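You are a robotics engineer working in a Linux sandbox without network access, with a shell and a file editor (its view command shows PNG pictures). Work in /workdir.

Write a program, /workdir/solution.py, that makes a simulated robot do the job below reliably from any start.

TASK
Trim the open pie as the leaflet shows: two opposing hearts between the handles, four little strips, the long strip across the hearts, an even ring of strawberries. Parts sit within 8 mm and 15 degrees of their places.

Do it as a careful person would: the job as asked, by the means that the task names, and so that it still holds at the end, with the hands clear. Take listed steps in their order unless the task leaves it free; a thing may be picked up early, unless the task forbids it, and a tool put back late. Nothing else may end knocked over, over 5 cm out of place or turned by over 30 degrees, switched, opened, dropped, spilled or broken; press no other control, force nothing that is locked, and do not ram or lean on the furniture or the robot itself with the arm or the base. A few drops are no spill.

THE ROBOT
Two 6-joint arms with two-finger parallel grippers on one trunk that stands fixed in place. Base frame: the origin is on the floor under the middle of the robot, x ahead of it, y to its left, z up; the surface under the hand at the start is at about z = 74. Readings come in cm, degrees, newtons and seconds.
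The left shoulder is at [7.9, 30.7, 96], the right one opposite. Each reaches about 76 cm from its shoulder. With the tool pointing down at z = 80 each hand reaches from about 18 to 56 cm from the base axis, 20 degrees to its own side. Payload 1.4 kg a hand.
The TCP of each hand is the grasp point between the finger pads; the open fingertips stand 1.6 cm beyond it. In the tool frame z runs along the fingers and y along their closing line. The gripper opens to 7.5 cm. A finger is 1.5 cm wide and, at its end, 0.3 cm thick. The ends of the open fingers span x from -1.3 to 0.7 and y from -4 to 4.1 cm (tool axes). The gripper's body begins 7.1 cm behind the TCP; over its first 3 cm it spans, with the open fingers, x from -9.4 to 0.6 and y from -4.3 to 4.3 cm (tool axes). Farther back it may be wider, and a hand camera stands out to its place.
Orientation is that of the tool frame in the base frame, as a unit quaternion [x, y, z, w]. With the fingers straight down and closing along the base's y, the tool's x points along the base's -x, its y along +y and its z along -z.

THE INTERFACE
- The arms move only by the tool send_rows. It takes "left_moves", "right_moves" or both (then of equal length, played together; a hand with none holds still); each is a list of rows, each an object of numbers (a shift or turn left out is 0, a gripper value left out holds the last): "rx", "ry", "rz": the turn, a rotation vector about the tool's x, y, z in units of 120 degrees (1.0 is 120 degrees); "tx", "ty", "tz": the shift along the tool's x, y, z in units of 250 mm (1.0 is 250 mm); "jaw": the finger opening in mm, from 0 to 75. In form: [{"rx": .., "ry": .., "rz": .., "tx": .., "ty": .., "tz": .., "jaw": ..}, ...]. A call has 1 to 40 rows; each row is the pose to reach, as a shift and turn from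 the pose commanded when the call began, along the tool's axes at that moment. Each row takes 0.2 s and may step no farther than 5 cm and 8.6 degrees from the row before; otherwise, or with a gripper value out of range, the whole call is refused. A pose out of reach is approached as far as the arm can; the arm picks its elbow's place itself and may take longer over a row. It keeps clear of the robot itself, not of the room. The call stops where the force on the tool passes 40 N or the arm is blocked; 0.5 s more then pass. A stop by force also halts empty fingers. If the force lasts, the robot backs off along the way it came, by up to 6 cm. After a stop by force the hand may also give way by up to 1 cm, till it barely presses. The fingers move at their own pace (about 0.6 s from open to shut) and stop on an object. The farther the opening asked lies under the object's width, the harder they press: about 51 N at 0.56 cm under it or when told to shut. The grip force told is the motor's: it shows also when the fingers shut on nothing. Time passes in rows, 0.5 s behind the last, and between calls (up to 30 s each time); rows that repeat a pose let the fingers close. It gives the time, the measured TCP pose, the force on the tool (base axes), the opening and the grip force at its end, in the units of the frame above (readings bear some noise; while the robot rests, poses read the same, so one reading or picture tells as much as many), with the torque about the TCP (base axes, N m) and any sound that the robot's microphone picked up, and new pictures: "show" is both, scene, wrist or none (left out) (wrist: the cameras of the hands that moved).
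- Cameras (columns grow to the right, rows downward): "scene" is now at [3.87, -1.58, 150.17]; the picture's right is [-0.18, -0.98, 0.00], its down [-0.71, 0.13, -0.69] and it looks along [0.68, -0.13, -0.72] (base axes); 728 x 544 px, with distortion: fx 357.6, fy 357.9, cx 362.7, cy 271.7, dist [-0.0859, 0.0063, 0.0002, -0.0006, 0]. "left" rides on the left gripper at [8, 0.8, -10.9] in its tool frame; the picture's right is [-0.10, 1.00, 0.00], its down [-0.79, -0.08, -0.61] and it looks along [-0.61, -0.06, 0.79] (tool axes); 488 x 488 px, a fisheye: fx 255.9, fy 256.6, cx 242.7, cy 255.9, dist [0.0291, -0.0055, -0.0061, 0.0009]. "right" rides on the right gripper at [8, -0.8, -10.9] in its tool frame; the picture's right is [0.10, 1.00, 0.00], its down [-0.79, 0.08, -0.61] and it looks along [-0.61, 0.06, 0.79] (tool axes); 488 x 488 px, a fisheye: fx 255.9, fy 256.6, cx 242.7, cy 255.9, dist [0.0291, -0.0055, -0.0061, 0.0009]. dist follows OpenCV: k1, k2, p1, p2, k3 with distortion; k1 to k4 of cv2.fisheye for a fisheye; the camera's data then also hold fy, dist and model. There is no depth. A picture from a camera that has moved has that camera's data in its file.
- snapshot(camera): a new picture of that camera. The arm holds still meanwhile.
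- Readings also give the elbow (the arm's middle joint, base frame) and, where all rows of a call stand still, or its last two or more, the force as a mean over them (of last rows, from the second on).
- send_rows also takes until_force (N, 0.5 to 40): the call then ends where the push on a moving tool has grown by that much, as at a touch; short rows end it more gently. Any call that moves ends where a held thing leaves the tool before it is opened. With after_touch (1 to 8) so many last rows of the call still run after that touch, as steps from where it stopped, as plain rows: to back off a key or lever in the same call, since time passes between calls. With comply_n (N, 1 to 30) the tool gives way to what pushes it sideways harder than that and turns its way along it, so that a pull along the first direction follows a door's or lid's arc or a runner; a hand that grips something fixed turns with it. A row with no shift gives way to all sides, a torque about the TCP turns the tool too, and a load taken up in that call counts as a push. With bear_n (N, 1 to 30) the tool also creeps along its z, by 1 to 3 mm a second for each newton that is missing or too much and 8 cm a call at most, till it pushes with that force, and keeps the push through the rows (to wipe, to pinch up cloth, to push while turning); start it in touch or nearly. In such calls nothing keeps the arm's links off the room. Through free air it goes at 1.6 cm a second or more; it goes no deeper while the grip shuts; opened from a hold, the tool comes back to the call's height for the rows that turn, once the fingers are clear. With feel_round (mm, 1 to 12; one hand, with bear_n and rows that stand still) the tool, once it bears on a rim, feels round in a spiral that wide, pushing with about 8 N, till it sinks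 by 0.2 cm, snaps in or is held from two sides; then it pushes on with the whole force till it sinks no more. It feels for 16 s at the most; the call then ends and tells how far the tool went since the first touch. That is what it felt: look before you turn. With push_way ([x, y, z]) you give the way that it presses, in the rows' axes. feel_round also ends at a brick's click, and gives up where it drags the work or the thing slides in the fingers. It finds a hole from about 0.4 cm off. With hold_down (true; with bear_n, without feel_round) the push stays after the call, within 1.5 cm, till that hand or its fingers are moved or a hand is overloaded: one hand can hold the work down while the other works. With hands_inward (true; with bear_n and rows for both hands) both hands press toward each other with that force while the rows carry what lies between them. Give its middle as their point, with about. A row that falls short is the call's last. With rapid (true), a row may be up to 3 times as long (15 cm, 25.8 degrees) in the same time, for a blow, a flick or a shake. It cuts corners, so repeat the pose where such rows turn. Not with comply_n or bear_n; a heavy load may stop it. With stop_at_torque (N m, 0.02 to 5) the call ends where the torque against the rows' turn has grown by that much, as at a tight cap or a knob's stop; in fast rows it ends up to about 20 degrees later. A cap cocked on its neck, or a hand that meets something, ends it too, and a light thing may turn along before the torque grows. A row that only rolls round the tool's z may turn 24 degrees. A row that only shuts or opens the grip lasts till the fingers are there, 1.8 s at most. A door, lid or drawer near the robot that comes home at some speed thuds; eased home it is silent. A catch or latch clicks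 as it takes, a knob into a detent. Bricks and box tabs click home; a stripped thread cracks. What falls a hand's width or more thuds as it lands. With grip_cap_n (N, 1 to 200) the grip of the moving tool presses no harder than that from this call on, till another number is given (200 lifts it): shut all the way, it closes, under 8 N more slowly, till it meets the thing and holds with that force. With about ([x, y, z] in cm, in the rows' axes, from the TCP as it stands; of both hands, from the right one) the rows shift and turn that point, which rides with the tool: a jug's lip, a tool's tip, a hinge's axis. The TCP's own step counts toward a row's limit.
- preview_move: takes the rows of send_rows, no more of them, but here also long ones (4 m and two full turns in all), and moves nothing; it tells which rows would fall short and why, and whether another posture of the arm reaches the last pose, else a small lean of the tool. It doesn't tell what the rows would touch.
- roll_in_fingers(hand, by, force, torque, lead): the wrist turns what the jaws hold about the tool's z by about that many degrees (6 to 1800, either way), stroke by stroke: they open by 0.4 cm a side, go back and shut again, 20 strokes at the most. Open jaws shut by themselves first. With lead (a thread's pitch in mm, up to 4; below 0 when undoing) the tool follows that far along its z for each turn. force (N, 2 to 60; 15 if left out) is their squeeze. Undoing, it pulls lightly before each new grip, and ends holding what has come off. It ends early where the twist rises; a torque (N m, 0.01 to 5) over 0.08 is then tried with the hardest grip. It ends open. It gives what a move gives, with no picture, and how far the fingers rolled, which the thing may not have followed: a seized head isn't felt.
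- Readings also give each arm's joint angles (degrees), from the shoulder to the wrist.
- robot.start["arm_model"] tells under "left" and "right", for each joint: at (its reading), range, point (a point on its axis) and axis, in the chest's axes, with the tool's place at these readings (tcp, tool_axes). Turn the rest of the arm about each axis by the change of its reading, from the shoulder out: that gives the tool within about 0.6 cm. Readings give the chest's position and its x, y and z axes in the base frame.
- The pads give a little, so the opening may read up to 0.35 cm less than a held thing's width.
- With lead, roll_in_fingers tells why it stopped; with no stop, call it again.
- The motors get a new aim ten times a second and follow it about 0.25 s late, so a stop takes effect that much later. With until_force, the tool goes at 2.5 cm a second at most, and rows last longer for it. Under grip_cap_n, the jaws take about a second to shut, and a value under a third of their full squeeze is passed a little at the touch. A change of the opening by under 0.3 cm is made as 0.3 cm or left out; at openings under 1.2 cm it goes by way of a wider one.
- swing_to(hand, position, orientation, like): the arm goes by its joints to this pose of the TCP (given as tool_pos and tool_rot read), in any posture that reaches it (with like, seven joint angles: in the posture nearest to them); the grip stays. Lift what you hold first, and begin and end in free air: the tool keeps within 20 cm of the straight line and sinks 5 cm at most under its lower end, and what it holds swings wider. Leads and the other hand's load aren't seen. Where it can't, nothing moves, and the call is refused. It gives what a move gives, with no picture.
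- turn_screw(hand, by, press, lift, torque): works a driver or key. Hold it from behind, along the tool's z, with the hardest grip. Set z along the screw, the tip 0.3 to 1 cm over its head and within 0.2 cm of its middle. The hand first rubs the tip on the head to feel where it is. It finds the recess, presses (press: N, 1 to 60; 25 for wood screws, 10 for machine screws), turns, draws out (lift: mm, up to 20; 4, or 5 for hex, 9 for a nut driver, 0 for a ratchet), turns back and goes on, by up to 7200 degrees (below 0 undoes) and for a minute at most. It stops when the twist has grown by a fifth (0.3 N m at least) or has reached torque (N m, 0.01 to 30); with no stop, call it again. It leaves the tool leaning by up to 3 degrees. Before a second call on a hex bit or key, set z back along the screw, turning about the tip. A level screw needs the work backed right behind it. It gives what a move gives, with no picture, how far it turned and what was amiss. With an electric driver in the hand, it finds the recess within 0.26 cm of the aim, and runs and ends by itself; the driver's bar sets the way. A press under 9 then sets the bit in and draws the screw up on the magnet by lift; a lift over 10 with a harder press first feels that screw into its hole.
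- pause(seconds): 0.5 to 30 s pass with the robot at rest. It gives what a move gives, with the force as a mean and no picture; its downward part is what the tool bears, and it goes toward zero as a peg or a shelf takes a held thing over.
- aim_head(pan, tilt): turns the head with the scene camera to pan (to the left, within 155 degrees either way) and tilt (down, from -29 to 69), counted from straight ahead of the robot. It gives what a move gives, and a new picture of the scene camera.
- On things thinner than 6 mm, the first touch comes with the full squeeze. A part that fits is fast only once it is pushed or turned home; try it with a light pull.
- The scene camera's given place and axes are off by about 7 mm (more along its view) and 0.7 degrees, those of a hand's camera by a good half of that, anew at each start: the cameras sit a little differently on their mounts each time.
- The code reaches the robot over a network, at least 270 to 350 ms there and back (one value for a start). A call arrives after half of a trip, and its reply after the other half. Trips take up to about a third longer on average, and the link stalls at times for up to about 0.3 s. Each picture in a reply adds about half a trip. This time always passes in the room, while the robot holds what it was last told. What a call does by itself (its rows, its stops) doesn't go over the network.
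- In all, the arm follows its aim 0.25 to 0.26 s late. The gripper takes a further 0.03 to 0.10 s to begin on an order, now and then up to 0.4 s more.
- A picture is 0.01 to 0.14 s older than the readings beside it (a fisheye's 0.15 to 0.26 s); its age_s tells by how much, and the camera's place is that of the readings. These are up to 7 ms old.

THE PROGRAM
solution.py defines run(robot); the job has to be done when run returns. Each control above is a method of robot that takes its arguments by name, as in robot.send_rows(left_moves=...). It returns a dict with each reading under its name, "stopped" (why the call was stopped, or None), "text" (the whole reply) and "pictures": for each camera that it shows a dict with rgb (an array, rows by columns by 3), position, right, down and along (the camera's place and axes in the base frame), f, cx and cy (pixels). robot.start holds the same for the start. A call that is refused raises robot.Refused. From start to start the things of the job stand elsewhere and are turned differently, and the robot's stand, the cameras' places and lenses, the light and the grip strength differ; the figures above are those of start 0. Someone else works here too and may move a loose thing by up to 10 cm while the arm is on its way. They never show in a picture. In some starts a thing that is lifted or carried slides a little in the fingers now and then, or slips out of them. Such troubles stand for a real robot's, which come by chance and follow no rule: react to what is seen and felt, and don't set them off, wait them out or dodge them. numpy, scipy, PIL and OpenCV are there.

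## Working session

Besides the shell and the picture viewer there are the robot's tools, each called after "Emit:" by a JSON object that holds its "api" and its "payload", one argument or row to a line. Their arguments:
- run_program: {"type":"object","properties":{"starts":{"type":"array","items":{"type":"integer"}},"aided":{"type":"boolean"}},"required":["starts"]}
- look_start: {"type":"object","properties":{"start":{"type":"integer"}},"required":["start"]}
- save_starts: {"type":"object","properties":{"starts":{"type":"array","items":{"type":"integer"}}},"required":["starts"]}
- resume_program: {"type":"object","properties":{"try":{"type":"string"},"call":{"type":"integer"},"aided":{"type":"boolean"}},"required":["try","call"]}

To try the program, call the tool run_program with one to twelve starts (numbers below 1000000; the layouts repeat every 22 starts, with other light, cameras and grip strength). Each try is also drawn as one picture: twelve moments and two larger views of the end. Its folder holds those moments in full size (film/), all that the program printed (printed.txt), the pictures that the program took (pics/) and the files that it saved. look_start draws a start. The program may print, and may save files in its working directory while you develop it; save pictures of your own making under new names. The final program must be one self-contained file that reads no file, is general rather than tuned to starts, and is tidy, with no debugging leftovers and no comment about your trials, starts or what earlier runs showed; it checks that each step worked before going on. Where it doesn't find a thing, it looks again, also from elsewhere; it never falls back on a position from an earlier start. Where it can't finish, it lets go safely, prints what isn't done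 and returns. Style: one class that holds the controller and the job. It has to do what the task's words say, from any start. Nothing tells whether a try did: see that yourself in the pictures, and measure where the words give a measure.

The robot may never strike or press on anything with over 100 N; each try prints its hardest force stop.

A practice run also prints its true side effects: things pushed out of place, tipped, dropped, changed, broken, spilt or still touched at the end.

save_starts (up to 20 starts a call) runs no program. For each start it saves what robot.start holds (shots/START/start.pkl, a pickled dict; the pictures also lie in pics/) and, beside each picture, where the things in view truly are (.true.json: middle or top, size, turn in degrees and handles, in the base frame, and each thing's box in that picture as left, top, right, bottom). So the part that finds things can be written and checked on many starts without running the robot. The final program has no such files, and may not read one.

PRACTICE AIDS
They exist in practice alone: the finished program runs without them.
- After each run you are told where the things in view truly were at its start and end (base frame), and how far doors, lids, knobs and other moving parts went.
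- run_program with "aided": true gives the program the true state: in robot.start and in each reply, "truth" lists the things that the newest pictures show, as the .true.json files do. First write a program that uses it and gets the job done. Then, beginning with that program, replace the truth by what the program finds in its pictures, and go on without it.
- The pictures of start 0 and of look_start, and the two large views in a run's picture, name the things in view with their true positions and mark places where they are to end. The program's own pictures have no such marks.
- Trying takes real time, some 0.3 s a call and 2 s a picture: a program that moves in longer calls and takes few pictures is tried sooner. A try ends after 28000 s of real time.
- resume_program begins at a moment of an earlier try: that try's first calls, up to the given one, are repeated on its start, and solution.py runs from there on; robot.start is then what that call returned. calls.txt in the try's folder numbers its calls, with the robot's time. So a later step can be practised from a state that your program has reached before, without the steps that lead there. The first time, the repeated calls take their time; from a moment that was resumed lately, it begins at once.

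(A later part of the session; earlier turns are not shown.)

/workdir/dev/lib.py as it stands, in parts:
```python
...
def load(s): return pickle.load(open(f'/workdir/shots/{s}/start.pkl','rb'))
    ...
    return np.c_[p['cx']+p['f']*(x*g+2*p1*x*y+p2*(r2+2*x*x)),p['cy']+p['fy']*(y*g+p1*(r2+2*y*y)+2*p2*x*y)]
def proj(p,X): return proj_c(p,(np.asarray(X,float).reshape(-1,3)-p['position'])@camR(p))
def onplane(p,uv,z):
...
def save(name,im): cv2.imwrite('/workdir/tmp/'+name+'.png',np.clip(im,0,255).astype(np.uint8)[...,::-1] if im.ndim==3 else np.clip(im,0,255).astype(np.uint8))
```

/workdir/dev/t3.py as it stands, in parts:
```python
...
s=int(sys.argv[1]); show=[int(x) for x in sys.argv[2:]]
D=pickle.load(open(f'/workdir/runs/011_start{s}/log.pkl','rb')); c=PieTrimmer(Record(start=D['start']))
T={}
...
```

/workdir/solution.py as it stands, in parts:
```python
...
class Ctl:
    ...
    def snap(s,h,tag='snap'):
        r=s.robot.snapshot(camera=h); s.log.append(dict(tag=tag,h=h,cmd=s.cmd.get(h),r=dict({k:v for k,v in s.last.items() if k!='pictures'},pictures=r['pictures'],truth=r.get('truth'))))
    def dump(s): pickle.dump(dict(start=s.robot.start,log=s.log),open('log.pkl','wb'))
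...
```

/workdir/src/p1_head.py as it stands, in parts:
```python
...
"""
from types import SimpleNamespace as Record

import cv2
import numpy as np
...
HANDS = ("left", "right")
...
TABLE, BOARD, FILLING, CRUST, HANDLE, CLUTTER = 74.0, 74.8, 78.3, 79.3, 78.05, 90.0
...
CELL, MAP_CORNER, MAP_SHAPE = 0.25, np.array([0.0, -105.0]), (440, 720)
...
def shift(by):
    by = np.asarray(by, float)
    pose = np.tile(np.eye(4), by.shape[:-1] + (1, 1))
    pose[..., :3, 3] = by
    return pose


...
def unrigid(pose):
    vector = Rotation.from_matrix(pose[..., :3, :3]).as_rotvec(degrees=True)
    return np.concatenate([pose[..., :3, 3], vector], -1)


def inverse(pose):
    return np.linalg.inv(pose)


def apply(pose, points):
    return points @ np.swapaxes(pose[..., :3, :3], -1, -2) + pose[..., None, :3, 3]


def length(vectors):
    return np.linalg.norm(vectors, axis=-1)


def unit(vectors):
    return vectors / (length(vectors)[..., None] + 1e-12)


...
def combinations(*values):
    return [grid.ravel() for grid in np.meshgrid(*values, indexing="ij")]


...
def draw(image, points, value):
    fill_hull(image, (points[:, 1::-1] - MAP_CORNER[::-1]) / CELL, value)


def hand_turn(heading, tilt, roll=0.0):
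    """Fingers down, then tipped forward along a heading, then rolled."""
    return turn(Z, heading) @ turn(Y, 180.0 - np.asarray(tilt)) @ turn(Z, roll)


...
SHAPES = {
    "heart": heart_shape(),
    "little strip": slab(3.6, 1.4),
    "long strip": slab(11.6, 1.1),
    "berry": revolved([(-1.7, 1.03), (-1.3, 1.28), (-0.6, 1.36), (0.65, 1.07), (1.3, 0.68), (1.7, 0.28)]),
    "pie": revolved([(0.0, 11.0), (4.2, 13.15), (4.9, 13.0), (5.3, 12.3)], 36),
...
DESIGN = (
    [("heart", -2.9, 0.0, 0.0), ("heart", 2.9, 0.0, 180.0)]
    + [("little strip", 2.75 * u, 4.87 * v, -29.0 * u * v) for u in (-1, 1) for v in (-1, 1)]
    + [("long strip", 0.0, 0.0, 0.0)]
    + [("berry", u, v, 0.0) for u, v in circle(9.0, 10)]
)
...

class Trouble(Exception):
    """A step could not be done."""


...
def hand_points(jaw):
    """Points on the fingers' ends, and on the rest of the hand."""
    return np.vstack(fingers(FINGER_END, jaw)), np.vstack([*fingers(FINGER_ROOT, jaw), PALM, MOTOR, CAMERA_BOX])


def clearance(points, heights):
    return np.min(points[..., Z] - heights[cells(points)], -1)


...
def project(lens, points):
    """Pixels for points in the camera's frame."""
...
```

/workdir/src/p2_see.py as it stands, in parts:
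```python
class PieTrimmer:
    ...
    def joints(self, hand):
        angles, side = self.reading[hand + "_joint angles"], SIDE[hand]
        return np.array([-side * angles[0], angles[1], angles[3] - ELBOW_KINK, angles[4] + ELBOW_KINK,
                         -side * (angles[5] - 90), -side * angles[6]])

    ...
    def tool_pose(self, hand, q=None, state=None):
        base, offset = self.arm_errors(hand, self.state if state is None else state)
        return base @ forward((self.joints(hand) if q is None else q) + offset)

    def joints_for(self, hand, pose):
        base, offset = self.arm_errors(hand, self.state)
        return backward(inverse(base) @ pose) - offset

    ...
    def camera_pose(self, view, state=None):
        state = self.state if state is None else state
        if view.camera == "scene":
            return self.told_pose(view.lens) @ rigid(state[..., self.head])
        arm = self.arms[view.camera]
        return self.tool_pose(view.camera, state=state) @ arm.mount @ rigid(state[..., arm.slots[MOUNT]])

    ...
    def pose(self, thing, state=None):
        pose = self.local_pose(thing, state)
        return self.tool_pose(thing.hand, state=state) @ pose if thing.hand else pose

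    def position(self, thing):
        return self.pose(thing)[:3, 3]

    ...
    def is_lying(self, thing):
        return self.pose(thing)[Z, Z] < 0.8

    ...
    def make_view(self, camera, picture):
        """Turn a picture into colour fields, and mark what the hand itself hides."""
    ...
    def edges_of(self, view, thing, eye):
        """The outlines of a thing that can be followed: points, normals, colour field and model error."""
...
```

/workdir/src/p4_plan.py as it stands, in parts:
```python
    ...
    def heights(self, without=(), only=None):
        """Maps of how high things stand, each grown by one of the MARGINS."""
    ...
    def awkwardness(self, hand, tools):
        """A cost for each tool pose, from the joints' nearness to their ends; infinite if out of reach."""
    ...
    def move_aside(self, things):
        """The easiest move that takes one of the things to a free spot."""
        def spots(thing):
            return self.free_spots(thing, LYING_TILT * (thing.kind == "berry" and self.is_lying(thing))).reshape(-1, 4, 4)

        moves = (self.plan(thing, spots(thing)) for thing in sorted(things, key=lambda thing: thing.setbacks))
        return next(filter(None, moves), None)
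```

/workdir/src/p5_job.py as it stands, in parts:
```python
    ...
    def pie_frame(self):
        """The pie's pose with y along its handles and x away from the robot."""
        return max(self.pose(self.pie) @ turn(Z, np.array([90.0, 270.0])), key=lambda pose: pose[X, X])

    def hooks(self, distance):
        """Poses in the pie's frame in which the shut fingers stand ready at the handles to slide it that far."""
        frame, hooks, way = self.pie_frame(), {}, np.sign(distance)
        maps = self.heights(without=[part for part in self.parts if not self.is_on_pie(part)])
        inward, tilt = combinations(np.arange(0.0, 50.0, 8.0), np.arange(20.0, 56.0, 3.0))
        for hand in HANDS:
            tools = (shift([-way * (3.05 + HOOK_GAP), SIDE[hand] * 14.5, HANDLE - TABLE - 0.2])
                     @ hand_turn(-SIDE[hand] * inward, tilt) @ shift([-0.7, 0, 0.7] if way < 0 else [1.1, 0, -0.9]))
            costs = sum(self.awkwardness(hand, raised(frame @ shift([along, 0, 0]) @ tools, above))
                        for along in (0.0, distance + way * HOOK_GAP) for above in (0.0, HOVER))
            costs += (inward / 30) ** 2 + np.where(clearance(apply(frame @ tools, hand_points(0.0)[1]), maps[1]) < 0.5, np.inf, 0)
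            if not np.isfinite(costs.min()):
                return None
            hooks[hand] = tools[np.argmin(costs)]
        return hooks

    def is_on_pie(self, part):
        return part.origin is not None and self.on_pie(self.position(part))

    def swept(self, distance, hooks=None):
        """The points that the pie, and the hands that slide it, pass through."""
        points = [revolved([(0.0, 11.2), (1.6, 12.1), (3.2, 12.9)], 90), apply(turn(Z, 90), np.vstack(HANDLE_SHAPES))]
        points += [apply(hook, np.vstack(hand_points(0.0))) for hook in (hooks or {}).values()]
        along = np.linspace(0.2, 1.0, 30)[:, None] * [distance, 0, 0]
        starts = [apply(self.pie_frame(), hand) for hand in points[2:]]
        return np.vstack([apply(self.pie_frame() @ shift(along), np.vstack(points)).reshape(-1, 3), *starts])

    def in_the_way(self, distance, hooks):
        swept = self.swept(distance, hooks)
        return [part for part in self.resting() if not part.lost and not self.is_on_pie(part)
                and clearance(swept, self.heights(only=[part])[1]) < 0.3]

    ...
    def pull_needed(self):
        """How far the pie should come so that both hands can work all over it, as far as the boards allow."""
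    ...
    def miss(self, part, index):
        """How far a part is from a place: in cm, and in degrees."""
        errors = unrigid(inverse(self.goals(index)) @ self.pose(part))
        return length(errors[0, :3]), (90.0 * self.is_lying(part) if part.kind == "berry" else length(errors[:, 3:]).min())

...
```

```bash
cd /workdir/src && python - <<'EOF'
p=open('p1_head.py').read()
p=p.replace("from types import SimpleNamespace as Record\n\nimport cv2","import cv2")
p=p.replace('''class Trouble(Exception):''','''class Record:
    def __init__(self, **fields):
        self.__dict__.update(fields)


class Trouble(Exception):''')
open('p1_head.py','w').write(p)
EOF
cat > /workdir/dev/devlog.py <<'EOF'


import pickle, time, traceback, os
np.set_printoptions(precision=2, suppress=True, linewidth=200)
NAME = {'thick pastry heart': 'heart', 'little pastry strip': 'little strip', 'long pastry strip': 'long strip', 'hulled strawberry': 'berry', 'open strawberry pie': 'pie'}


def plain(x):
    if isinstance(x, Record):
        return {'__rec__': id(x), **{k: plain(v) for k, v in x.__dict__.items()}}
    if isinstance(x, dict):
        return {k: plain(v) for k, v in x.items()}
    if isinstance(x, list):
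        return [plain(v) for v in x]
    return x


class Dev(PieTrimmer):
    n = 0
    stage = ''
    maps = None

    def say(self, *a):
        print('%3d %5.1f' % (self.n, self.reading['t']), *a, flush=True)

    def name(self, t):
        return 'pie' if t is self.pie else '%s%d' % (t.kind.replace(' ', '_'), self.parts.index(t))

    def call(self, control, **a):
        self.n += 1
        super().call(control, **a)
        self.calls = getattr(self, 'calls', [])
        self.calls.append(dict(n=self.n, control=control, stage=self.stage, cmd={h: self.arms[h].command.copy() for h in HANDS}, hands=[h for h in HANDS if h + '_moves' in a],
                               r={k: v for k, v in self.reading.items() if k != 'pictures'}))
        if self.reading['stopped']:
            self.say('STOPPED', self.reading['text'][:400])

    def dump(self, name):
        d = {k: v for k, v in self.__dict__.items() if k not in ('robot', 'calls', 'ground', 'table', 'clutter', 'reserved', 'maps')}
        d['reading'] = dict(self.reading, pictures={c: {k: v for k, v in p.items() if k != 'rgb'} for c, p in self.reading['pictures'].items()})
        d['maps'] = [cv2.imencode('.png', m.astype(np.uint8))[1] for m in (self.ground > 74.1, self.table, self.clutter, self.reserved)]
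        pickle.dump(plain(d), open(name, 'wb'))

    def study(self, view):
        self.dump('s%03d_%s.pkl' % (self.n, view.camera))
        before = [t.lost for t in (self.pie, *self.parts)]
        cam = self.camera_pose(view)
        t0 = time.process_time()
        super().study(view)
        now = self.camera_pose(view)
        ch = [('-' if t.lost else '+') + self.name(t) for t, b in zip((self.pie, *self.parts), before) if t.lost != b]
        held = view.camera != 'scene' and self.arms[view.camera].held
        self.say('   look', view.camera, self.stage, '%.1fs' % (time.process_time() - t0), 'cam', unrigid(inverse(cam) @ now), 'seen', sum(t.seen == self.looks for t in self.parts), 'pie' * (self.pie.seen == self.looks), *ch,
                 *(('held', held.thing.seen == self.looks, self.state[held.thing.slots]) if held else ()))

    def truth_of(self, t):
        T = [x for x in self.reading.get('truth') or [] if NAME.get(x['name']) == t.kind]
        if T:
            x = min(T, key=lambda x: length(self.position(t)[:2] - x['centre'][:2]))
            return 'true %s yaw %s tilt %s' % (x['centre'], x['yaw'], x['tilt'])
        return ''

    def reach(self, hand, pose, **o):
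        super().reach(hand, pose, **o)
        if VERBOSE:
            self.say('      reach err', self.tool_pose(hand)[:3, 3] - pose[:3, 3], unrigid(inverse(pose) @ self.tool_pose(hand))[3:], 'F', self.reading[hand + '_ft_force'])

    def settle(self, hand, pose, within):
        super().settle(hand, pose, within)
        self.say('     settled', self.tool_pose(hand)[:3, 3] - pose[:3, 3])

    def set_jaw(self, hand, jaw):
        super().set_jaw(hand, jaw)
        self.say('     jaw', round(jaw, 2), self.jaw(hand), self.reading[hand + '_grip_force'])

    def pick(self, m):
        tool = m.start @ m.hold.tool
        tilt = lambda p: np.degrees(np.arccos(-p[2, 2]))
        self.say('PICK', self.name(m.thing), m.hand, 'cost %.1f' % m.cost, 'at', m.start[:3, 3], 'lying' * int(m.start[2, 2] < .8), 'to', m.goal[:3, 3], 'tilt %.0f/%.0f' % (tilt(tool), tilt(m.goal @ m.hold.tool)), 'w', m.hold.width, 'jaw %.1f' % m.hold.jaw, 'q', self.joints_for(m.hand, tool).round())
        self.stage = 'pick'
        super().pick(m)

    def put(self, hand, goal):
        t = self.arms[hand].held.thing
        self.stage = 'put'
        super().put(hand, goal)
        i = min((i for i, d in enumerate(DESIGN) if d[0] == t.kind), key=lambda i: self.miss(t, i)[0])
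        self.say('PUT', self.name(t), 'seen' if t.seen == self.looks else 'LOST' if t.lost else 'UNSEEN', self.position(t), 'yaw %.0f' % self.yaw(t), 'lying' * int(self.is_lying(t)), 'off', self.position(t) - goal[:3, 3], 'miss %d %.2f %.0f' % (i, *self.miss(t, i)) if self.is_on_pie(t) else '', self.truth_of(t))
        self.stage = ''

    def slide_pie(self, d):
        self.say('SLIDE', d, self.position(self.pie), self.yaw(self.pie))
        self.stage = 'slide'
        super().slide_pie(d)
        self.stage = ''
        self.say('SLID', self.position(self.pie), self.yaw(self.pie), self.pie.lost, self.truth_of(self.pie))

    def send(self, paths, **o):
        super().send(paths, **o)
        if o.get('loaded'):
            self.say('      loaded', *[(self.tool_pose(h)[:3, 3], (self.arms[h].command - self.joints(h)).round(1), self.reading[h + '_ft_force']) for h in paths])

    def search(self, kind):
        self.say('SEARCH', kind)
        super().search(kind)

    def world(self):
        for t in (self.pie, *self.parts):
            self.say('  ', self.name(t), 'LOST' * t.lost, *((self.position(t), 'yaw %.0f' % self.yaw(t), 'lying' * int(self.is_lying(t)), t.place, '%.2f %.0f' % self.miss(t, t.place) if t.place is not None else '') if t.origin is not None else ()))

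    def get_bearings(self):
        super().get_bearings()
        self.world()
        self.dump('world.pkl')
        if STOP == 'bearings':
            raise Trouble('stop')

    def fetch_pie(self):
        super().fetch_pie()
        if STOP == 'fetch':
            raise Trouble('stop')

    def run(self):
        t0 = time.time()
        try:
            super().run()
        except Exception:
            traceback.print_exc()
            print(traceback.format_exc())
        self.world()
        self.dump('end.pkl')
        pickle.dump(self.calls, open('calls.pkl', 'wb'))
        print('real %.0f s, cpu %.0f s' % (time.time() - t0, time.process_time()))


def run(robot):
    import contextlib, sys
    with open('log.txt', 'w') as f, contextlib.redirect_stdout(f):
        Dev(robot).run()
    L = open('log.txt').read().splitlines()
    print('\n'.join(x[:110] for x in L if x.startswith(('Trouble', 'Not done', 'The pie', 'real', 'Traceback')))[-900:])
EOF
cat > /workdir/dev/build.py <<'EOF'
import sys,glob
core=''.join(open(f).read() for f in sorted(glob.glob('/workdir/src/p?_*.py')))
mode=sys.argv[1] if len(sys.argv)>1 else 'dev'
if mode!='final':
    core+='\nVERBOSE, STOP = %r, %r\n'%('v' in sys.argv[2:],mode)+open('/workdir/dev/devlog.py').read()
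compile(core,'solution.py','exec')
open('/workdir/solution.py','w').write(core); print(mode,len(core.splitlines()),'lines')
EOF
cat > /workdir/dev/off.py <<'EOF'
import sys,pickle,time,json,glob,os; sys.path.insert(0,'/workdir/dev')
import lib
exec(''.join(open(f).read() for f in sorted(glob.glob('/workdir/src/p?_*.py')))+'\nVERBOSE,STOP=False,""\n'+open('/workdir/dev/devlog.py').read())
def overlay(c,view,k=2,gain=1.25):
    im=cv2.resize(np.ascontiguousarray(view.lens['rgb']),None,fx=k,fy=k,interpolation=cv2.INTER_CUBIC).astype(float)*gain
    im[cv2.resize(view.hidden,None,fx=k,fy=k,interpolation=0)>0]+=[0,0,40]
    cam=c.camera_pose(view); L=[t for t in (c.pie,*c.parts) if t.origin is not None]
    if view.camera!='scene': L.append(Record(kind='fingers',origin=np.eye(4),hand=view.camera,seen=c.looks,lost=False))
    for t in L:
        rel=inverse(cam)@c.pose(t)
        if unit(rel[:3,3])[2]<.2: continue
        col=(0,255,0) if t.seen==c.looks else (255,0,255) if t.lost else (255,255,0)
        if t.kind=='berry' and c.is_lying(t) and t.seen==c.looks: col=(0,255,255)
        for P,N,*_ in c.edges_of(view,t,inverse(rel)[:3,3]):
            for u,v in (project(view.lens,apply(rel,P))+.5)*k:
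                if 0<=u<im.shape[1]-1 and 0<=v<im.shape[0]-1: im[int(v):int(v)+1+(k>1),int(u):int(u)+1+(k>1)]=col
    return im if view.camera=='scene' else im[::-1,::-1]
def mapim(c):
    im=np.zeros(MAP_SHAPE+(3,)); im[c.table]=110; im[c.ground>74.1]=(200,200,120); im[c.clutter]=(60,60,200)
    for t in (c.pie,*c.parts):
        if t.origin is not None: draw(im,apply(c.pose(t),SHAPES[t.kind]),(255,0,255) if t.lost else (0,255,255) if t.kind=='berry' and c.is_lying(t) else (200,0,0) if t.kind in('berry','pie') else (255,255,255))
    return im[::-1,::-1]
def unplain(x,memo):
    if isinstance(x,dict):
        if '__rec__' in x:
            if x['__rec__'] not in memo: memo[x['__rec__']]=Record(**{k:unplain(v,memo) for k,v in x.items() if k!='__rec__'})
            return memo[x['__rec__']]
        return {k:unplain(v,memo) for k,v in x.items()}
    if isinstance(x,list): return [unplain(v,memo) for v in x]
    return x
def restore(path,cls=None):
    d=unplain(pickle.load(open(path,'rb')),{}); c=object.__new__(cls or PieTrimmer); c.__dict__.update(d)
    g,c.table,c.clutter,c.reserved=[cv2.imdecode(m,0)>0 for m in d['maps']]; c.ground=np.where(g,BOARD,TABLE).astype(np.float32)
    return c
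def rundir(tag):
    return sorted(glob.glob('/workdir/runs/'+(tag if '_' in tag else '*_start'+tag)))[-1]
def step(tag,n,cam='*',cls=None):
    "controller before the study of call n, and its view"
    d=rundir(tag); f=glob.glob('%s/s%03d_%s.pkl'%(d,n,cam))[0]; cam=f.split('_')[-1][:-4]; c=restore(f,cls); p=c.reading['pictures'][cam]
    for k in (0,1,-1,2,-2,3,4):
        g='%s/pics/%03d_%s.png'%(d,n+k,cam)
        if os.path.exists(g) and length(np.array(json.load(open(g[:-3]+'json'))['position'])-p['position'])<.02: p['rgb']=cv2.imread(g)[:,:,::-1].copy(); break
    return c,c.make_view(cam,p)
def looks(tag): return [(int(os.path.basename(f)[1:].split('_')[0]),f.split('_')[-1][:-4]) for f in sorted(glob.glob(rundir(tag)+'/s[0-9]*.pkl'),key=lambda f:int(os.path.basename(f)[1:].split('_')[0]))]
def grid(ims,w):
    h=max(i.shape[0] for i in ims); v=max(i.shape[1] for i in ims); ims=[np.pad(i,((0,h-i.shape[0]),(0,v-i.shape[1]),(0,0))) for i in ims]; ims+=[0*ims[0]]*(-len(ims)%w)
    return np.vstack([np.hstack(ims[i:i+w]) for i in range(0,len(ims),w)])
EOF
cat > /workdir/dev/show.py <<'EOF'
from off import *
# show.py RUN k n1 n2 ... : redo the study of these calls and draw the overlays (k: zoom; negative: crop round the fingers)
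k=int(sys.argv[2]); ims=[]
for n in sys.argv[3:]:
    c,v=step(sys.argv[1],int(n.rstrip('lr')),{'l':'left','r':'right'}.get(n[-1],'*')); c.study(v); im=overlay(c,v,abs(k))
    if k<0 and v.camera!='scene': im=im[150*-k:370*-k,135*-k:355*-k]
    im=np.ascontiguousarray(im); cv2.putText(im,n,(5,20),0,.7,(255,255,0),2); ims.append(im)
lib.save('a',grid(ims,max(1,min(len(ims),2000//ims[0].shape[1]))))
EOF
cd /workdir && python dev/build.py fetch v
```

```text
fetch 1486 lines
```

Emit:
{"api": "run_program", "payload": {
  "starts": [0],
  "aided": true
}}

```text
start 0: the program ran to its end; ended at 89 s after 21 calls; force stops 0; side effects: none; picture: runs/012_start0/film.png
truly, at the start (base frame, cm): thick pastry heart middle [54.6, 26.0, 75.2], turned 99.0 degrees; thick pastry heart middle [51.4, 17.1, 75.2], turned -90.0 degrees; little pastry strip middle [44.4, 29.2, 75.2], turned -12.0 degrees; little pastry strip middle [43.7, 24.5, 75.2], turned -4.0 degrees; little pastry strip middle [42.0, 20.9, 75.2], turned -34.0 degrees; little pastry strip middle [42.4, 15.2, 75.2], turned -4.0 degrees; long pastry strip middle [45.2, 9.7, 75.2], turned -6.0 degrees; hulled strawberry middle [68.6, -54.0, 75.7], turned 51.0 degrees; hulled strawberry middle [37.2, -33.3, 75.7], turned -60.0 degrees; hulled strawberry middle [72.6, -48.3, 75.7], turned 127.0 degrees; hulled strawberry middle [49.0, -51.1, 76.5], turned 86.0 degrees; hulled strawberry middle [28.8, -32.9, 75.7], turned -19.0 degrees; hulled strawberry middle [48.7, -64.0, 75.7], turned 172.0 degrees; hulled strawberry middle [54.9, -43.3, 76.5], turned 178.0 degrees; hulled strawberry middle [71.7, -61.1, 75.7], turned 73.0 degrees; hulled strawberry middle [35.6, -21.1, 75.7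], turned -87.0 degrees
truly, at the end (base frame, cm): thick pastry heart middle [54.6, 26.0, 75.2], turned 99.0 degrees; thick pastry heart middle [51.4, 17.1, 75.2], turned -90.0 degrees; little pastry strip middle [44.4, 29.2, 75.2], turned -12.0 degrees; little pastry strip middle [43.7, 24.5, 75.2], turned -4.0 degrees; little pastry strip middle [42.0, 20.9, 75.2], turned -34.0 degrees; little pastry strip middle [42.4, 15.2, 75.2], turned -4.0 degrees; long pastry strip middle [45.2, 9.7, 75.2], turned -6.0 degrees; hulled strawberry middle [68.6, -54.0, 75.7], turned 51.0 degrees; hulled strawberry middle [37.2, -33.3, 75.7], turned -60.0 degrees; hulled strawberry middle [72.6, -48.3, 75.7], turned 127.0 degrees; hulled strawberry middle [49.0, -51.1, 76.5], turned 86.0 degrees; hulled strawberry middle [28.8, -32.9, 75.7], turned -19.0 degrees; hulled strawberry middle [48.7, -64.0, 75.7], turned 172.0 degrees; hulled strawberry middle [54.9, -43.3, 76.5], turned 178.0 degrees; hulled strawberry middle [71.7, -61.1, 75.7], turned 73.0 degrees; hulled strawberry middle [35.6, -21.1, 75.7], turned -87.0 degrees
Trouble: stop
Not done: heart, heart, little strip, little strip, little strip, little strip, long strip, berry, berry, berr
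real 57 s, cpu 3 s
```

```bash
cd /workdir && wc -l src/* dev/devlog.py; cat runs/012_start0/log.txt | cut -c1-220; ls runs/012_start0/pics
```

```text
  361 src/p1_head.py
  410 src/p2_see.py
  179 src/p3_move.py
   99 src/p4_plan.py
  294 src/p5_job.py
  141 dev/devlog.py
 1484 total
  3   4.2    look scene  1.4s cam [ 0.31  0.91  1.66  0.88 -0.44  0.52] seen 17 pie +pie +heart0 +heart1 +little_strip2 +little_strip3 +little_strip4 +little_strip5 +long_strip6 +berry7 +berry8 +berry9 +berry10 +berry11 
  5  17.2    look left  0.1s cam [ 0.53 -0.1   1.58 -1.86  0.19  0.82] seen 5 pie
  6  23.3    look left  0.1s cam [-0.42  0.49  0.36 -0.81  0.34 -0.17] seen 6 
  8  32.4    look left  0.1s cam [ 0.    0.14  0.04 -0.43 -0.15  0.02] seen 4 
  9  37.5    look left  0.1s cam [-0.03 -0.07  0.02  0.31 -0.09  0.02] seen 7 
 10  40.8    look left  0.1s cam [-0.02 -0.06  0.04 -0.19  0.05 -0.1 ] seen 7 
 14  58.8    look right  0.1s cam [-0.32  0.36  1.81 -2.62  0.4  -0.41] seen 1 pie
 16  67.6    look right  0.1s cam [ 0.99 -0.36 -0.16 -0.38  0.17  1.36] seen 6 
 17  72.7    look right  0.1s cam [-0.11  0.25 -0.24 -0.74  0.47  0.24] seen 4 
 18  78.0    look right  0.0s cam [-0.08 -0.14 -0.25  0.7  -0.11  0.03] seen 4 
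 19  81.9    look right  0.1s cam [-0.06  0.07  0.07 -0.06 -0.18 -0.2 ] seen 6 
 21  89.0    look scene  0.1s cam [ 0.02  0.08  0.03  0.06 -0.02  0.01] seen 17 pie
 21  89.0    pie  [ 62.32 -14.87  74.01] yaw 89  None 
 21  89.0    heart0  [52.72 17.44 75.23] yaw -91  None 
 21  89.0    heart1  [56.15 26.24 75.21] yaw 98  None 
 21  89.0    little_strip2  [45.15 24.88 75.19] yaw -5  None 
 21  89.0    little_strip3  [43.41 21.3  75.19] yaw -34  None 
 21  89.0    little_strip4  [43.74 15.57 75.18] yaw -5  None 
 21  89.0    little_strip5  [45.86 29.54 75.19] yaw 167  None 
 21  89.0    long_strip6  [46.52 10.09 75.19] yaw 173  None 
 21  89.0    berry7  [ 36.53 -20.61  75.71] yaw -0  None 
 21  89.0    berry8  [ 55.78 -43.11  76.47] yaw -0  None 
 21  89.0    berry9  [ 38.09 -32.87  75.69] yaw 0  None 
 21  89.0    berry10  [ 72.16 -34.79  75.72] yaw -0  None 
 21  89.0    berry11  [ 49.38 -63.76  75.65] yaw -0  None 
 21  89.0    berry12  [ 72.56 -61.06  75.73] yaw -0  None 
 21  89.0    berry13  [ 29.72 -32.37  75.7 ] yaw -0  None 
 21  89.0    berry14  [ 73.48 -48.28  75.72] yaw 0  None 
 21  89.0    berry15  [ 49.77 -50.85  76.46] yaw -0  None 
 21  89.0    berry16  [ 69.5  -53.93  75.72] yaw -0  None 
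Trouble: stop
Not done: heart, heart, little strip, little strip, little strip, little strip, long strip, berry, berry, berry, berry, berry, berry, berry, berry, berry, berry
 21  89.0    pie  [ 62.32 -14.87  74.01] yaw 89  None 
 21  89.0    heart0  [52.72 17.44 75.23] yaw -91  None 
 21  89.0    heart1  [56.15 26.24 75.21] yaw 98  None 
 21  89.0    little_strip2  [45.15 24.88 75.19] yaw -5  None 
 21  89.0    little_strip3  [43.41 21.3  75.19] yaw -34  None 
 21  89.0    little_strip4  [43.74 15.57 75.18] yaw -5  None 
 21  89.0    little_strip5  [45.86 29.54 75.19] yaw 167  None 
 21  89.0    long_strip6  [46.52 10.09 75.19] yaw 173  None 
 21  89.0    berry7  [ 36.53 -20.61  75.71] yaw -0  None 
 21  89.0    berry8  [ 55.78 -43.11  76.47] yaw -0  None 
 21  89.0    berry9  [ 38.09 -32.87  75.69] yaw 0  None 
 21  89.0    berry10  [ 72.16 -34.79  75.72] yaw -0  None 
 21  89.0    berry11  [ 49.38 -63.76  75.65] yaw -0  None 
 21  89.0    berry12  [ 72.56 -61.06  75.73] yaw -0  None 
 21  89.0    berry13  [ 29.72 -32.37  75.7 ] yaw -0  None 
 21  89.0    berry14  [ 73.48 -48.28  75.72] yaw 0  None 
 21  89.0    berry15  [ 49.77 -50.85  76.46] yaw -0  None 
 21  89.0    berry16  [ 69.5  -53.93  75.72] yaw -0  None 
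real 57 s, cpu 3 s
000_left.json
000_left.png
000_right.json
000_right.png
000_scene.json
000_scene.png
003_scene.json
003_scene.png
006_left.json
006_left.png
008_left.json
008_left.png
011_left.json
011_left.png
013_left.json
013_left.png
015_left.json
015_left.png
021_right.json
021_right.png
024_right.json
024_right.png
025_right.json
025_right.png
027_right.json
027_right.png
029_right.json
029_right.png
032_scene.json
032_scene.png
```

```bash
cd /workdir/dev && python - <<'EOF'
p=open('off.py').read()
a=p.index("    for k in (0,1,-1");b=p.index("    return c,c.make_view")
p=p[:a]+'''    best=None
    for g in glob.glob('%s/pics/*_%s.json'%(d,cam)):
        j=json.load(open(g)); e=length(np.array(j['position'])-p['position'])+length(np.array(j['along'])-p['along'])+abs(j['age_s']-p['age_s'])
        if best is None or e<best[0]: best=e,g
    p['rgb']=cv2.imread(best[1][:-4]+'png')[:,:,::-1].copy()
'''+p[b:]
open('off.py','w').write(p)
EOF
python show.py 0 1 5 6 8 9 14 16 17 18; python - <<'EOF'
from off import *
c=restore(rundir('0')+'/world.pkl'); lib.save('m0',mapim(c))
print(c.pie_frame()); print(c.pull_needed(), c.hooks(-10))
EOF
```

```text
[[  1.     0.01   0.    62.32]
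 [ -0.01   1.     0.   -14.87]
 [ -0.    -0.     1.    74.01]
 [  0.     0.     0.     1.  ]]
0.0 None
```

View /workdir/tmp/a.png

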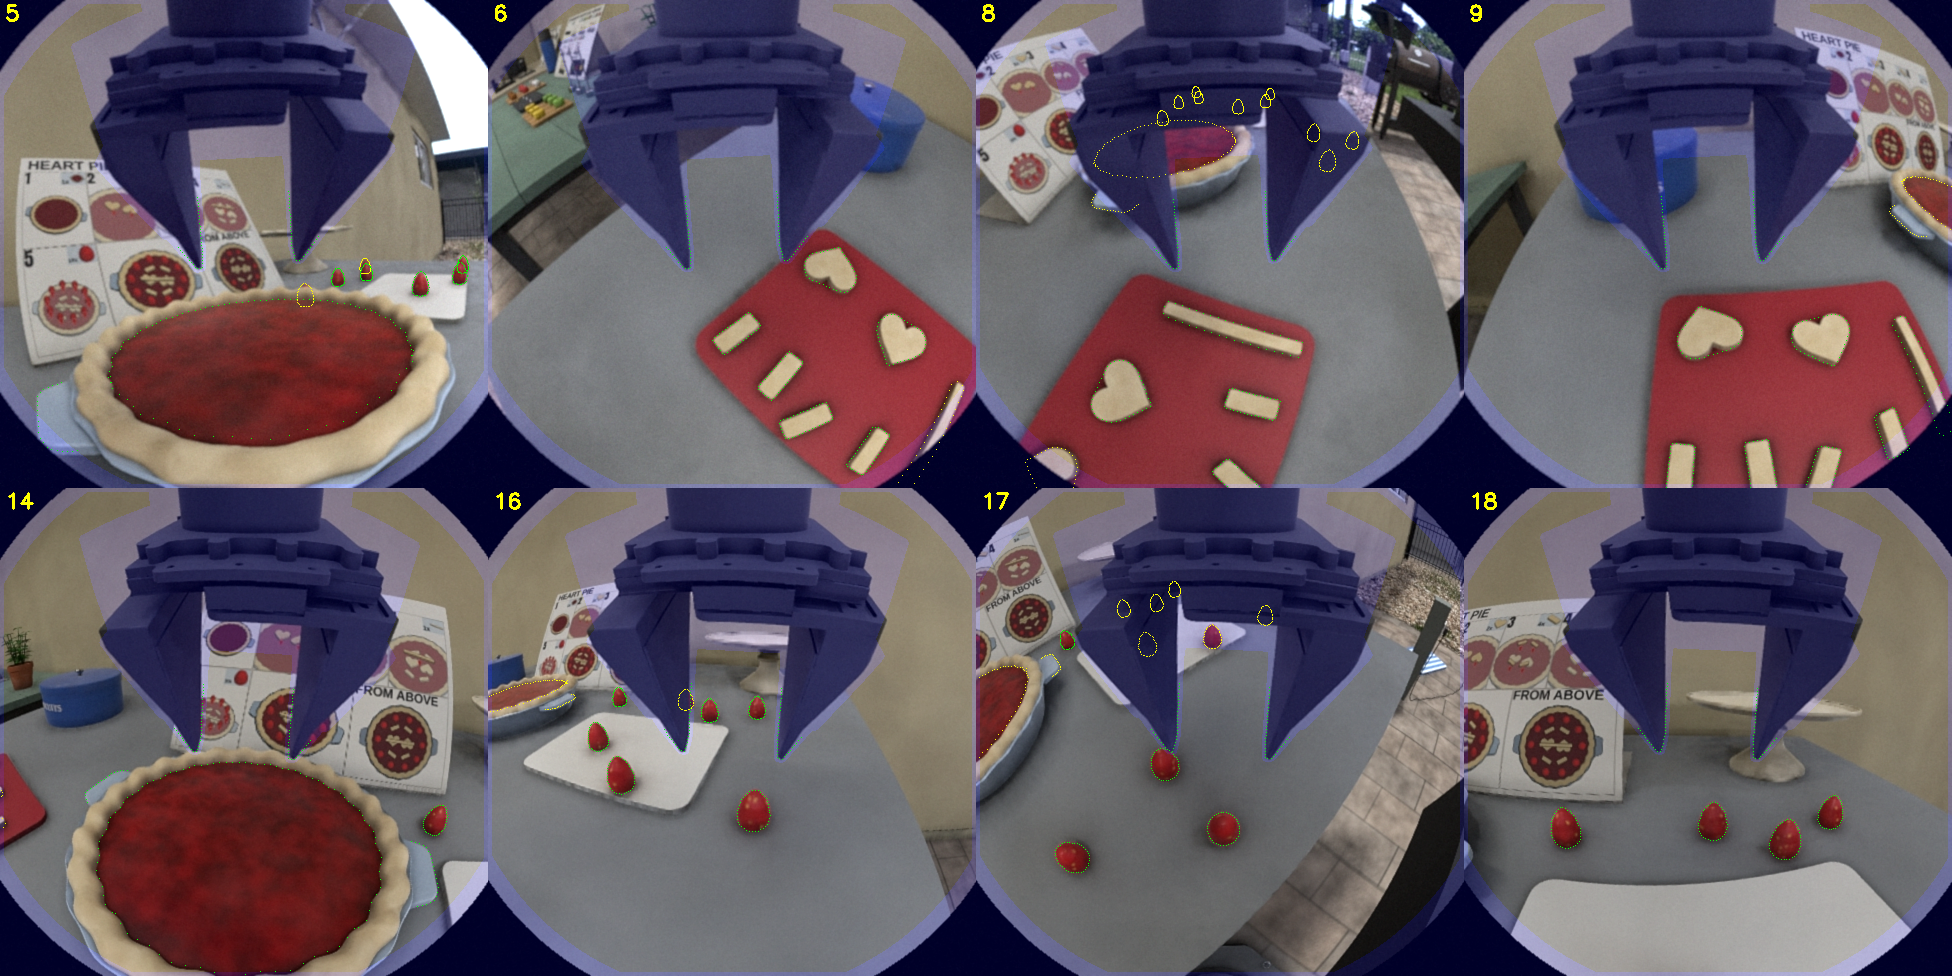

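View /workdir/tmp/m0.png

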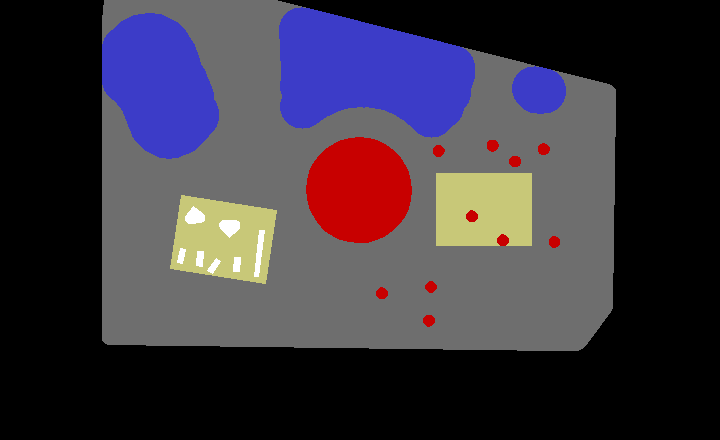

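```bash
cd /workdir/dev && python - <<'EOF'
from off import *
c=restore(rundir('0')+'/world.pkl'); self=c; distance=-20
frame, hooks, way = self.pie_frame(), {}, np.sign(distance)
maps = self.heights(without=[part for part in self.parts if not self.is_on_pie(part)])
inward, tilt = combinations(np.arange(0.0, 50.0, 8.0), np.arange(20.0, 56.0, 3.0))
for hand in HANDS:
    tools = (shift([-way * (3.05 + HOOK_GAP), SIDE[hand] * 14.5, HANDLE - TABLE - 0.2]) @ hand_turn(-SIDE[hand] * inward, tilt) @ shift([-0.7, 0, 0.7] if way < 0 else [1.1, 0, -0.9]))
    for along in (0,distance): print(hand,along,(self.awkwardness(hand, frame @ shift([along, 0, 0]) @ tools)).reshape(7,-1).round(1))
    print(clearance(apply(frame @ tools, hand_points(0.0)[1]), maps[0]).reshape(7,-1).round(1))
EOF
```

```text
left 0 [[inf inf inf inf inf inf inf inf inf inf inf inf]
 [inf inf inf inf inf inf inf inf inf inf inf 2.2]
 [inf inf inf inf inf inf inf inf inf inf 2.5 1.9]
 [inf inf inf inf inf inf inf inf inf inf 2.2 1.9]
 [inf inf inf inf inf inf inf inf inf inf 2.3 1.9]
 [inf inf inf inf inf inf inf inf inf inf 2.7 2. ]
 [inf inf inf inf inf inf inf inf inf inf inf 2.4]]
left -20 [[0.2 0.3 0.3 0.4 0.5 0.6 0.7 0.8 1.  1.1 1.2 1.4]
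 [0.2 0.3 0.3 0.4 0.5 0.6 0.7 0.8 1.  1.1 1.2 1.4]
 [0.2 0.3 0.3 0.4 0.5 0.6 0.7 0.8 1.  1.1 1.2 1.4]
 [0.2 0.3 0.3 0.4 0.5 0.6 0.7 0.8 1.  1.1 1.2 1.4]
 [0.2 0.3 0.3 0.4 0.5 0.6 0.7 0.8 1.  1.1 1.2 1.4]
 [0.2 0.3 0.3 0.4 0.5 0.6 0.7 0.8 1.  1.1 1.2 1.4]
 [0.2 0.3 0.3 0.4 0.5 0.6 0.7 0.8 1.  1.1 1.2 1.4]]
[[ 0.5  0.5  0.4  0.4  0.3  0.3  0.2  0.1  0.1 -0.  -0.1 -0.2]
 [ 0.5  0.5  0.4  0.4  0.3  0.3  0.2  0.1  0.1 -0.  -0.1 -0.2]
 [ 0.5  0.5  0.4  0.4  0.3  0.3  0.2  0.1  0.1 -0.  -0.1 -0.2]
 [ 0.5  0.5  0.4  0.4  0.4  0.4  0.4  0.3  0.3  0.3  0.3  0.2]
 [ 0.2  0.3  0.4  0.4  0.4  0.4  0.4  0.3  0.3  0.3  0.3  0.2]
 [ 0.2  0.3  0.4 -0.2 -0.1  0.4  0.4  0.3  0.3  0.3  0.3  0.2]
 [-0.3 -0.3 -0.2 -0.2  0.4  0.4  0.4  0.3  0.3  0.3  0.3  0.2]]
right 0 [[inf inf inf 1.6 1.  0.8 0.8 0.8 1.  1.1 1.2 1.4]
 [inf inf inf 1.7 1.  0.8 0.8 0.8 1.  1.1 1.2 1.4]
 [inf inf inf inf 1.1 0.8 0.8 0.8 1.  1.1 1.2 1.4]
 [inf inf inf inf 1.3 0.9 0.8 0.9 1.  1.1 1.2 1.4]
 [inf inf inf inf 1.7 1.1 0.9 0.9 1.  1.1 1.2 1.4]
 [inf inf inf inf inf 1.5 1.2 1.1 1.1 1.1 1.2 1.4]
 [inf inf inf inf inf inf 1.8 1.4 1.3 1.3 1.3 1.4]]
right -20 [[0.2 0.3 0.3 0.4 0.5 0.6 0.7 0.9 1.  1.2 1.4 1.6]
 [0.2 0.3 0.3 0.4 0.5 0.6 0.7 0.9 1.  1.2 1.4 1.6]
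 [0.2 0.3 0.3 0.4 0.5 0.6 0.7 0.9 1.  1.2 1.4 1.6]
 [0.2 0.3 0.3 0.4 0.5 0.6 0.7 0.8 1.  1.2 1.3 1.5]
 [0.2 0.3 0.3 0.4 0.5 0.6 0.7 0.8 1.  1.1 1.3 1.5]
 [0.2 0.3 0.3 0.4 0.5 0.6 0.7 0.8 1.  1.1 1.3 1.4]
 [0.2 0.3 0.3 0.4 0.5 0.6 0.7 0.8 1.  1.1 1.2 1.4]]
[[ 0.5  0.5  0.4  0.4  0.3  0.3  0.2  0.1  0.1 -0.  -0.1 -0.2]
 [-3.7  0.5  0.4  0.4  0.3  0.3  0.2  0.1  0.1 -0.  -0.1 -0.2]
 [-3.7 -3.3  0.4  0.4  0.3  0.3  0.2  0.1  0.1 -0.   0.3  0.2]
 [-3.7  0.5  0.4  0.4  0.4  0.4  0.4  0.3  0.3  0.3  0.3  0.2]
 [ 0.2  0.3  0.4  0.4  0.4  0.4  0.4  0.3  0.3  0.3  0.3  0.2]
 [ 0.2  0.3 -0.2 -0.2  0.4  0.4  0.4  0.3  0.3  0.3  0.3  0.2]
 [-0.3 -0.3 -0.2  0.4  0.4  0.4  0.4  0.3  0.3  0.3  0.3  0.2]]
```

```bash
cd /workdir && python - <<'EOF'
p=open('src/p5_job.py').read()
p=p.replace('''            costs += (inward / 30) ** 2 + np.where(clearance(apply(frame @ tools, hand_points(0.0)[1]), maps[1]) < 0.5, np.inf, 0)
''','''            room = clearance(apply(frame @ tools, hand_points(0.0)[1]), maps[0])
            costs += np.where(room < -0.15, np.inf, (inward / 30) ** 2)
''')
open('src/p5_job.py','w').write(p)
EOF
python dev/build.py fetch v; cd dev; python - <<'EOF'
from off import *
c=restore(rundir('0')+'/world.pkl'); d=c.pull_needed(); h=c.hooks(d); print(d); b=c.in_the_way(d,h); print([c.position(t) for t in b])
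lane = np.zeros(MAP_SHAPE, np.uint8); draw(lane, c.swept(d, h), 1); c.reserved=lane>0
t0=time.time(); m=c.move_aside(b); print(time.time()-t0, m.hand,m.start[:3,3],m.goal[:3,3],m.cost)
EOF
```

```text
fetch 1487 lines
-21.0
[array([ 36.53, -20.61,  75.71])]
1.546414852142334 right [ 36.53 -20.61  75.71] [ 38.  -40.5  75.7] 0.30271999541763894
```

Emit:
{"api": "run_program", "payload": {
  "starts": [0],
  "aided": true
}}

```text
start 0: the program ran to its end; ended at 476 s after 156 calls; force stops 0; side effects: none; picture: runs/013_start0/film.png
truly, at the start (base frame, cm): thick pastry heart middle [54.6, 26.0, 75.2], turned 99.0 degrees; thick pastry heart middle [51.4, 17.1, 75.2], turned -90.0 degrees; little pastry strip middle [44.4, 29.2, 75.2], turned -12.0 degrees; little pastry strip middle [43.7, 24.5, 75.2], turned -4.0 degrees; little pastry strip middle [42.0, 20.9, 75.2], turned -34.0 degrees; little pastry strip middle [42.4, 15.2, 75.2], turned -4.0 degrees; long pastry strip middle [45.2, 9.7, 75.2], turned -6.0 degrees; hulled strawberry middle [68.6, -54.0, 75.7], turned 51.0 degrees; hulled strawberry middle [37.2, -33.3, 75.7], turned -60.0 degrees; hulled strawberry middle [72.6, -48.3, 75.7], turned 127.0 degrees; hulled strawberry middle [49.0, -51.1, 76.5], turned 86.0 degrees; hulled strawberry middle [28.8, -32.9, 75.7], turned -19.0 degrees; hulled strawberry middle [48.7, -64.0, 75.7], turned 172.0 degrees; hulled strawberry middle [54.9, -43.3, 76.5], turned 178.0 degrees; hulled strawberry middle [71.7, -61.1, 75.7], turned 73.0 degrees; hulled strawberry middle [35.6, -21.1, 75.7], turned -87.0 degrees
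truly, at the end (base frame, cm): thick pastry heart middle [54.6, 26.0, 75.2], turned 99.0 degrees; thick pastry heart middle [51.4, 17.1, 75.2], turned -90.0 degrees; little pastry strip middle [44.4, 29.2, 75.2], turned -12.0 degrees; little pastry strip middle [43.7, 24.5, 75.2], turned -4.0 degrees; little pastry strip middle [42.0, 20.9, 75.2], turned -34.0 degrees; little pastry strip middle [42.4, 15.2, 75.2], turned -4.0 degrees; long pastry strip middle [45.2, 9.7, 75.2], turned -6.0 degrees; hulled strawberry middle [68.6, -54.0, 75.7], turned 51.0 degrees; hulled strawberry middle [37.2, -33.3, 75.7], turned -60.0 degrees; hulled strawberry middle [72.6, -48.3, 75.7], turned 127.0 degrees; hulled strawberry middle [49.0, -51.1, 76.5], turned 86.0 degrees; hulled strawberry middle [28.8, -32.9, 75.7], turned -19.0 degrees; hulled strawberry middle [48.7, -64.0, 75.7], turned 172.0 degrees; hulled strawberry middle [54.9, -43.3, 76.5], turned 178.0 degrees; hulled strawberry middle [71.7, -61.1, 75.7], turned 73.0 degrees; hulled strawberry middle [37.8, -41.2, 75.7], turned -177.0 degrees
Trouble: the arm was stopped: stopped in row 11 (left hand): the arm was blocked (hand on something outside); 
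Trouble: the arm was stopped: stopped in row 11 (left hand): the arm was blocked (hand on something outside); 
Trouble: the arm was stopped: stopped in row 11 (left hand): the arm was blocked (hand on something outside); 
Trouble: the arm was stopped: stopped in row 9 (right hand): the arm was blocked (hand on something outside); 
Trouble: stop
Not done: heart, heart, little strip, little strip, little strip, little strip, long strip, berry, berry, berr
real 367 s, cpu 9 s
```

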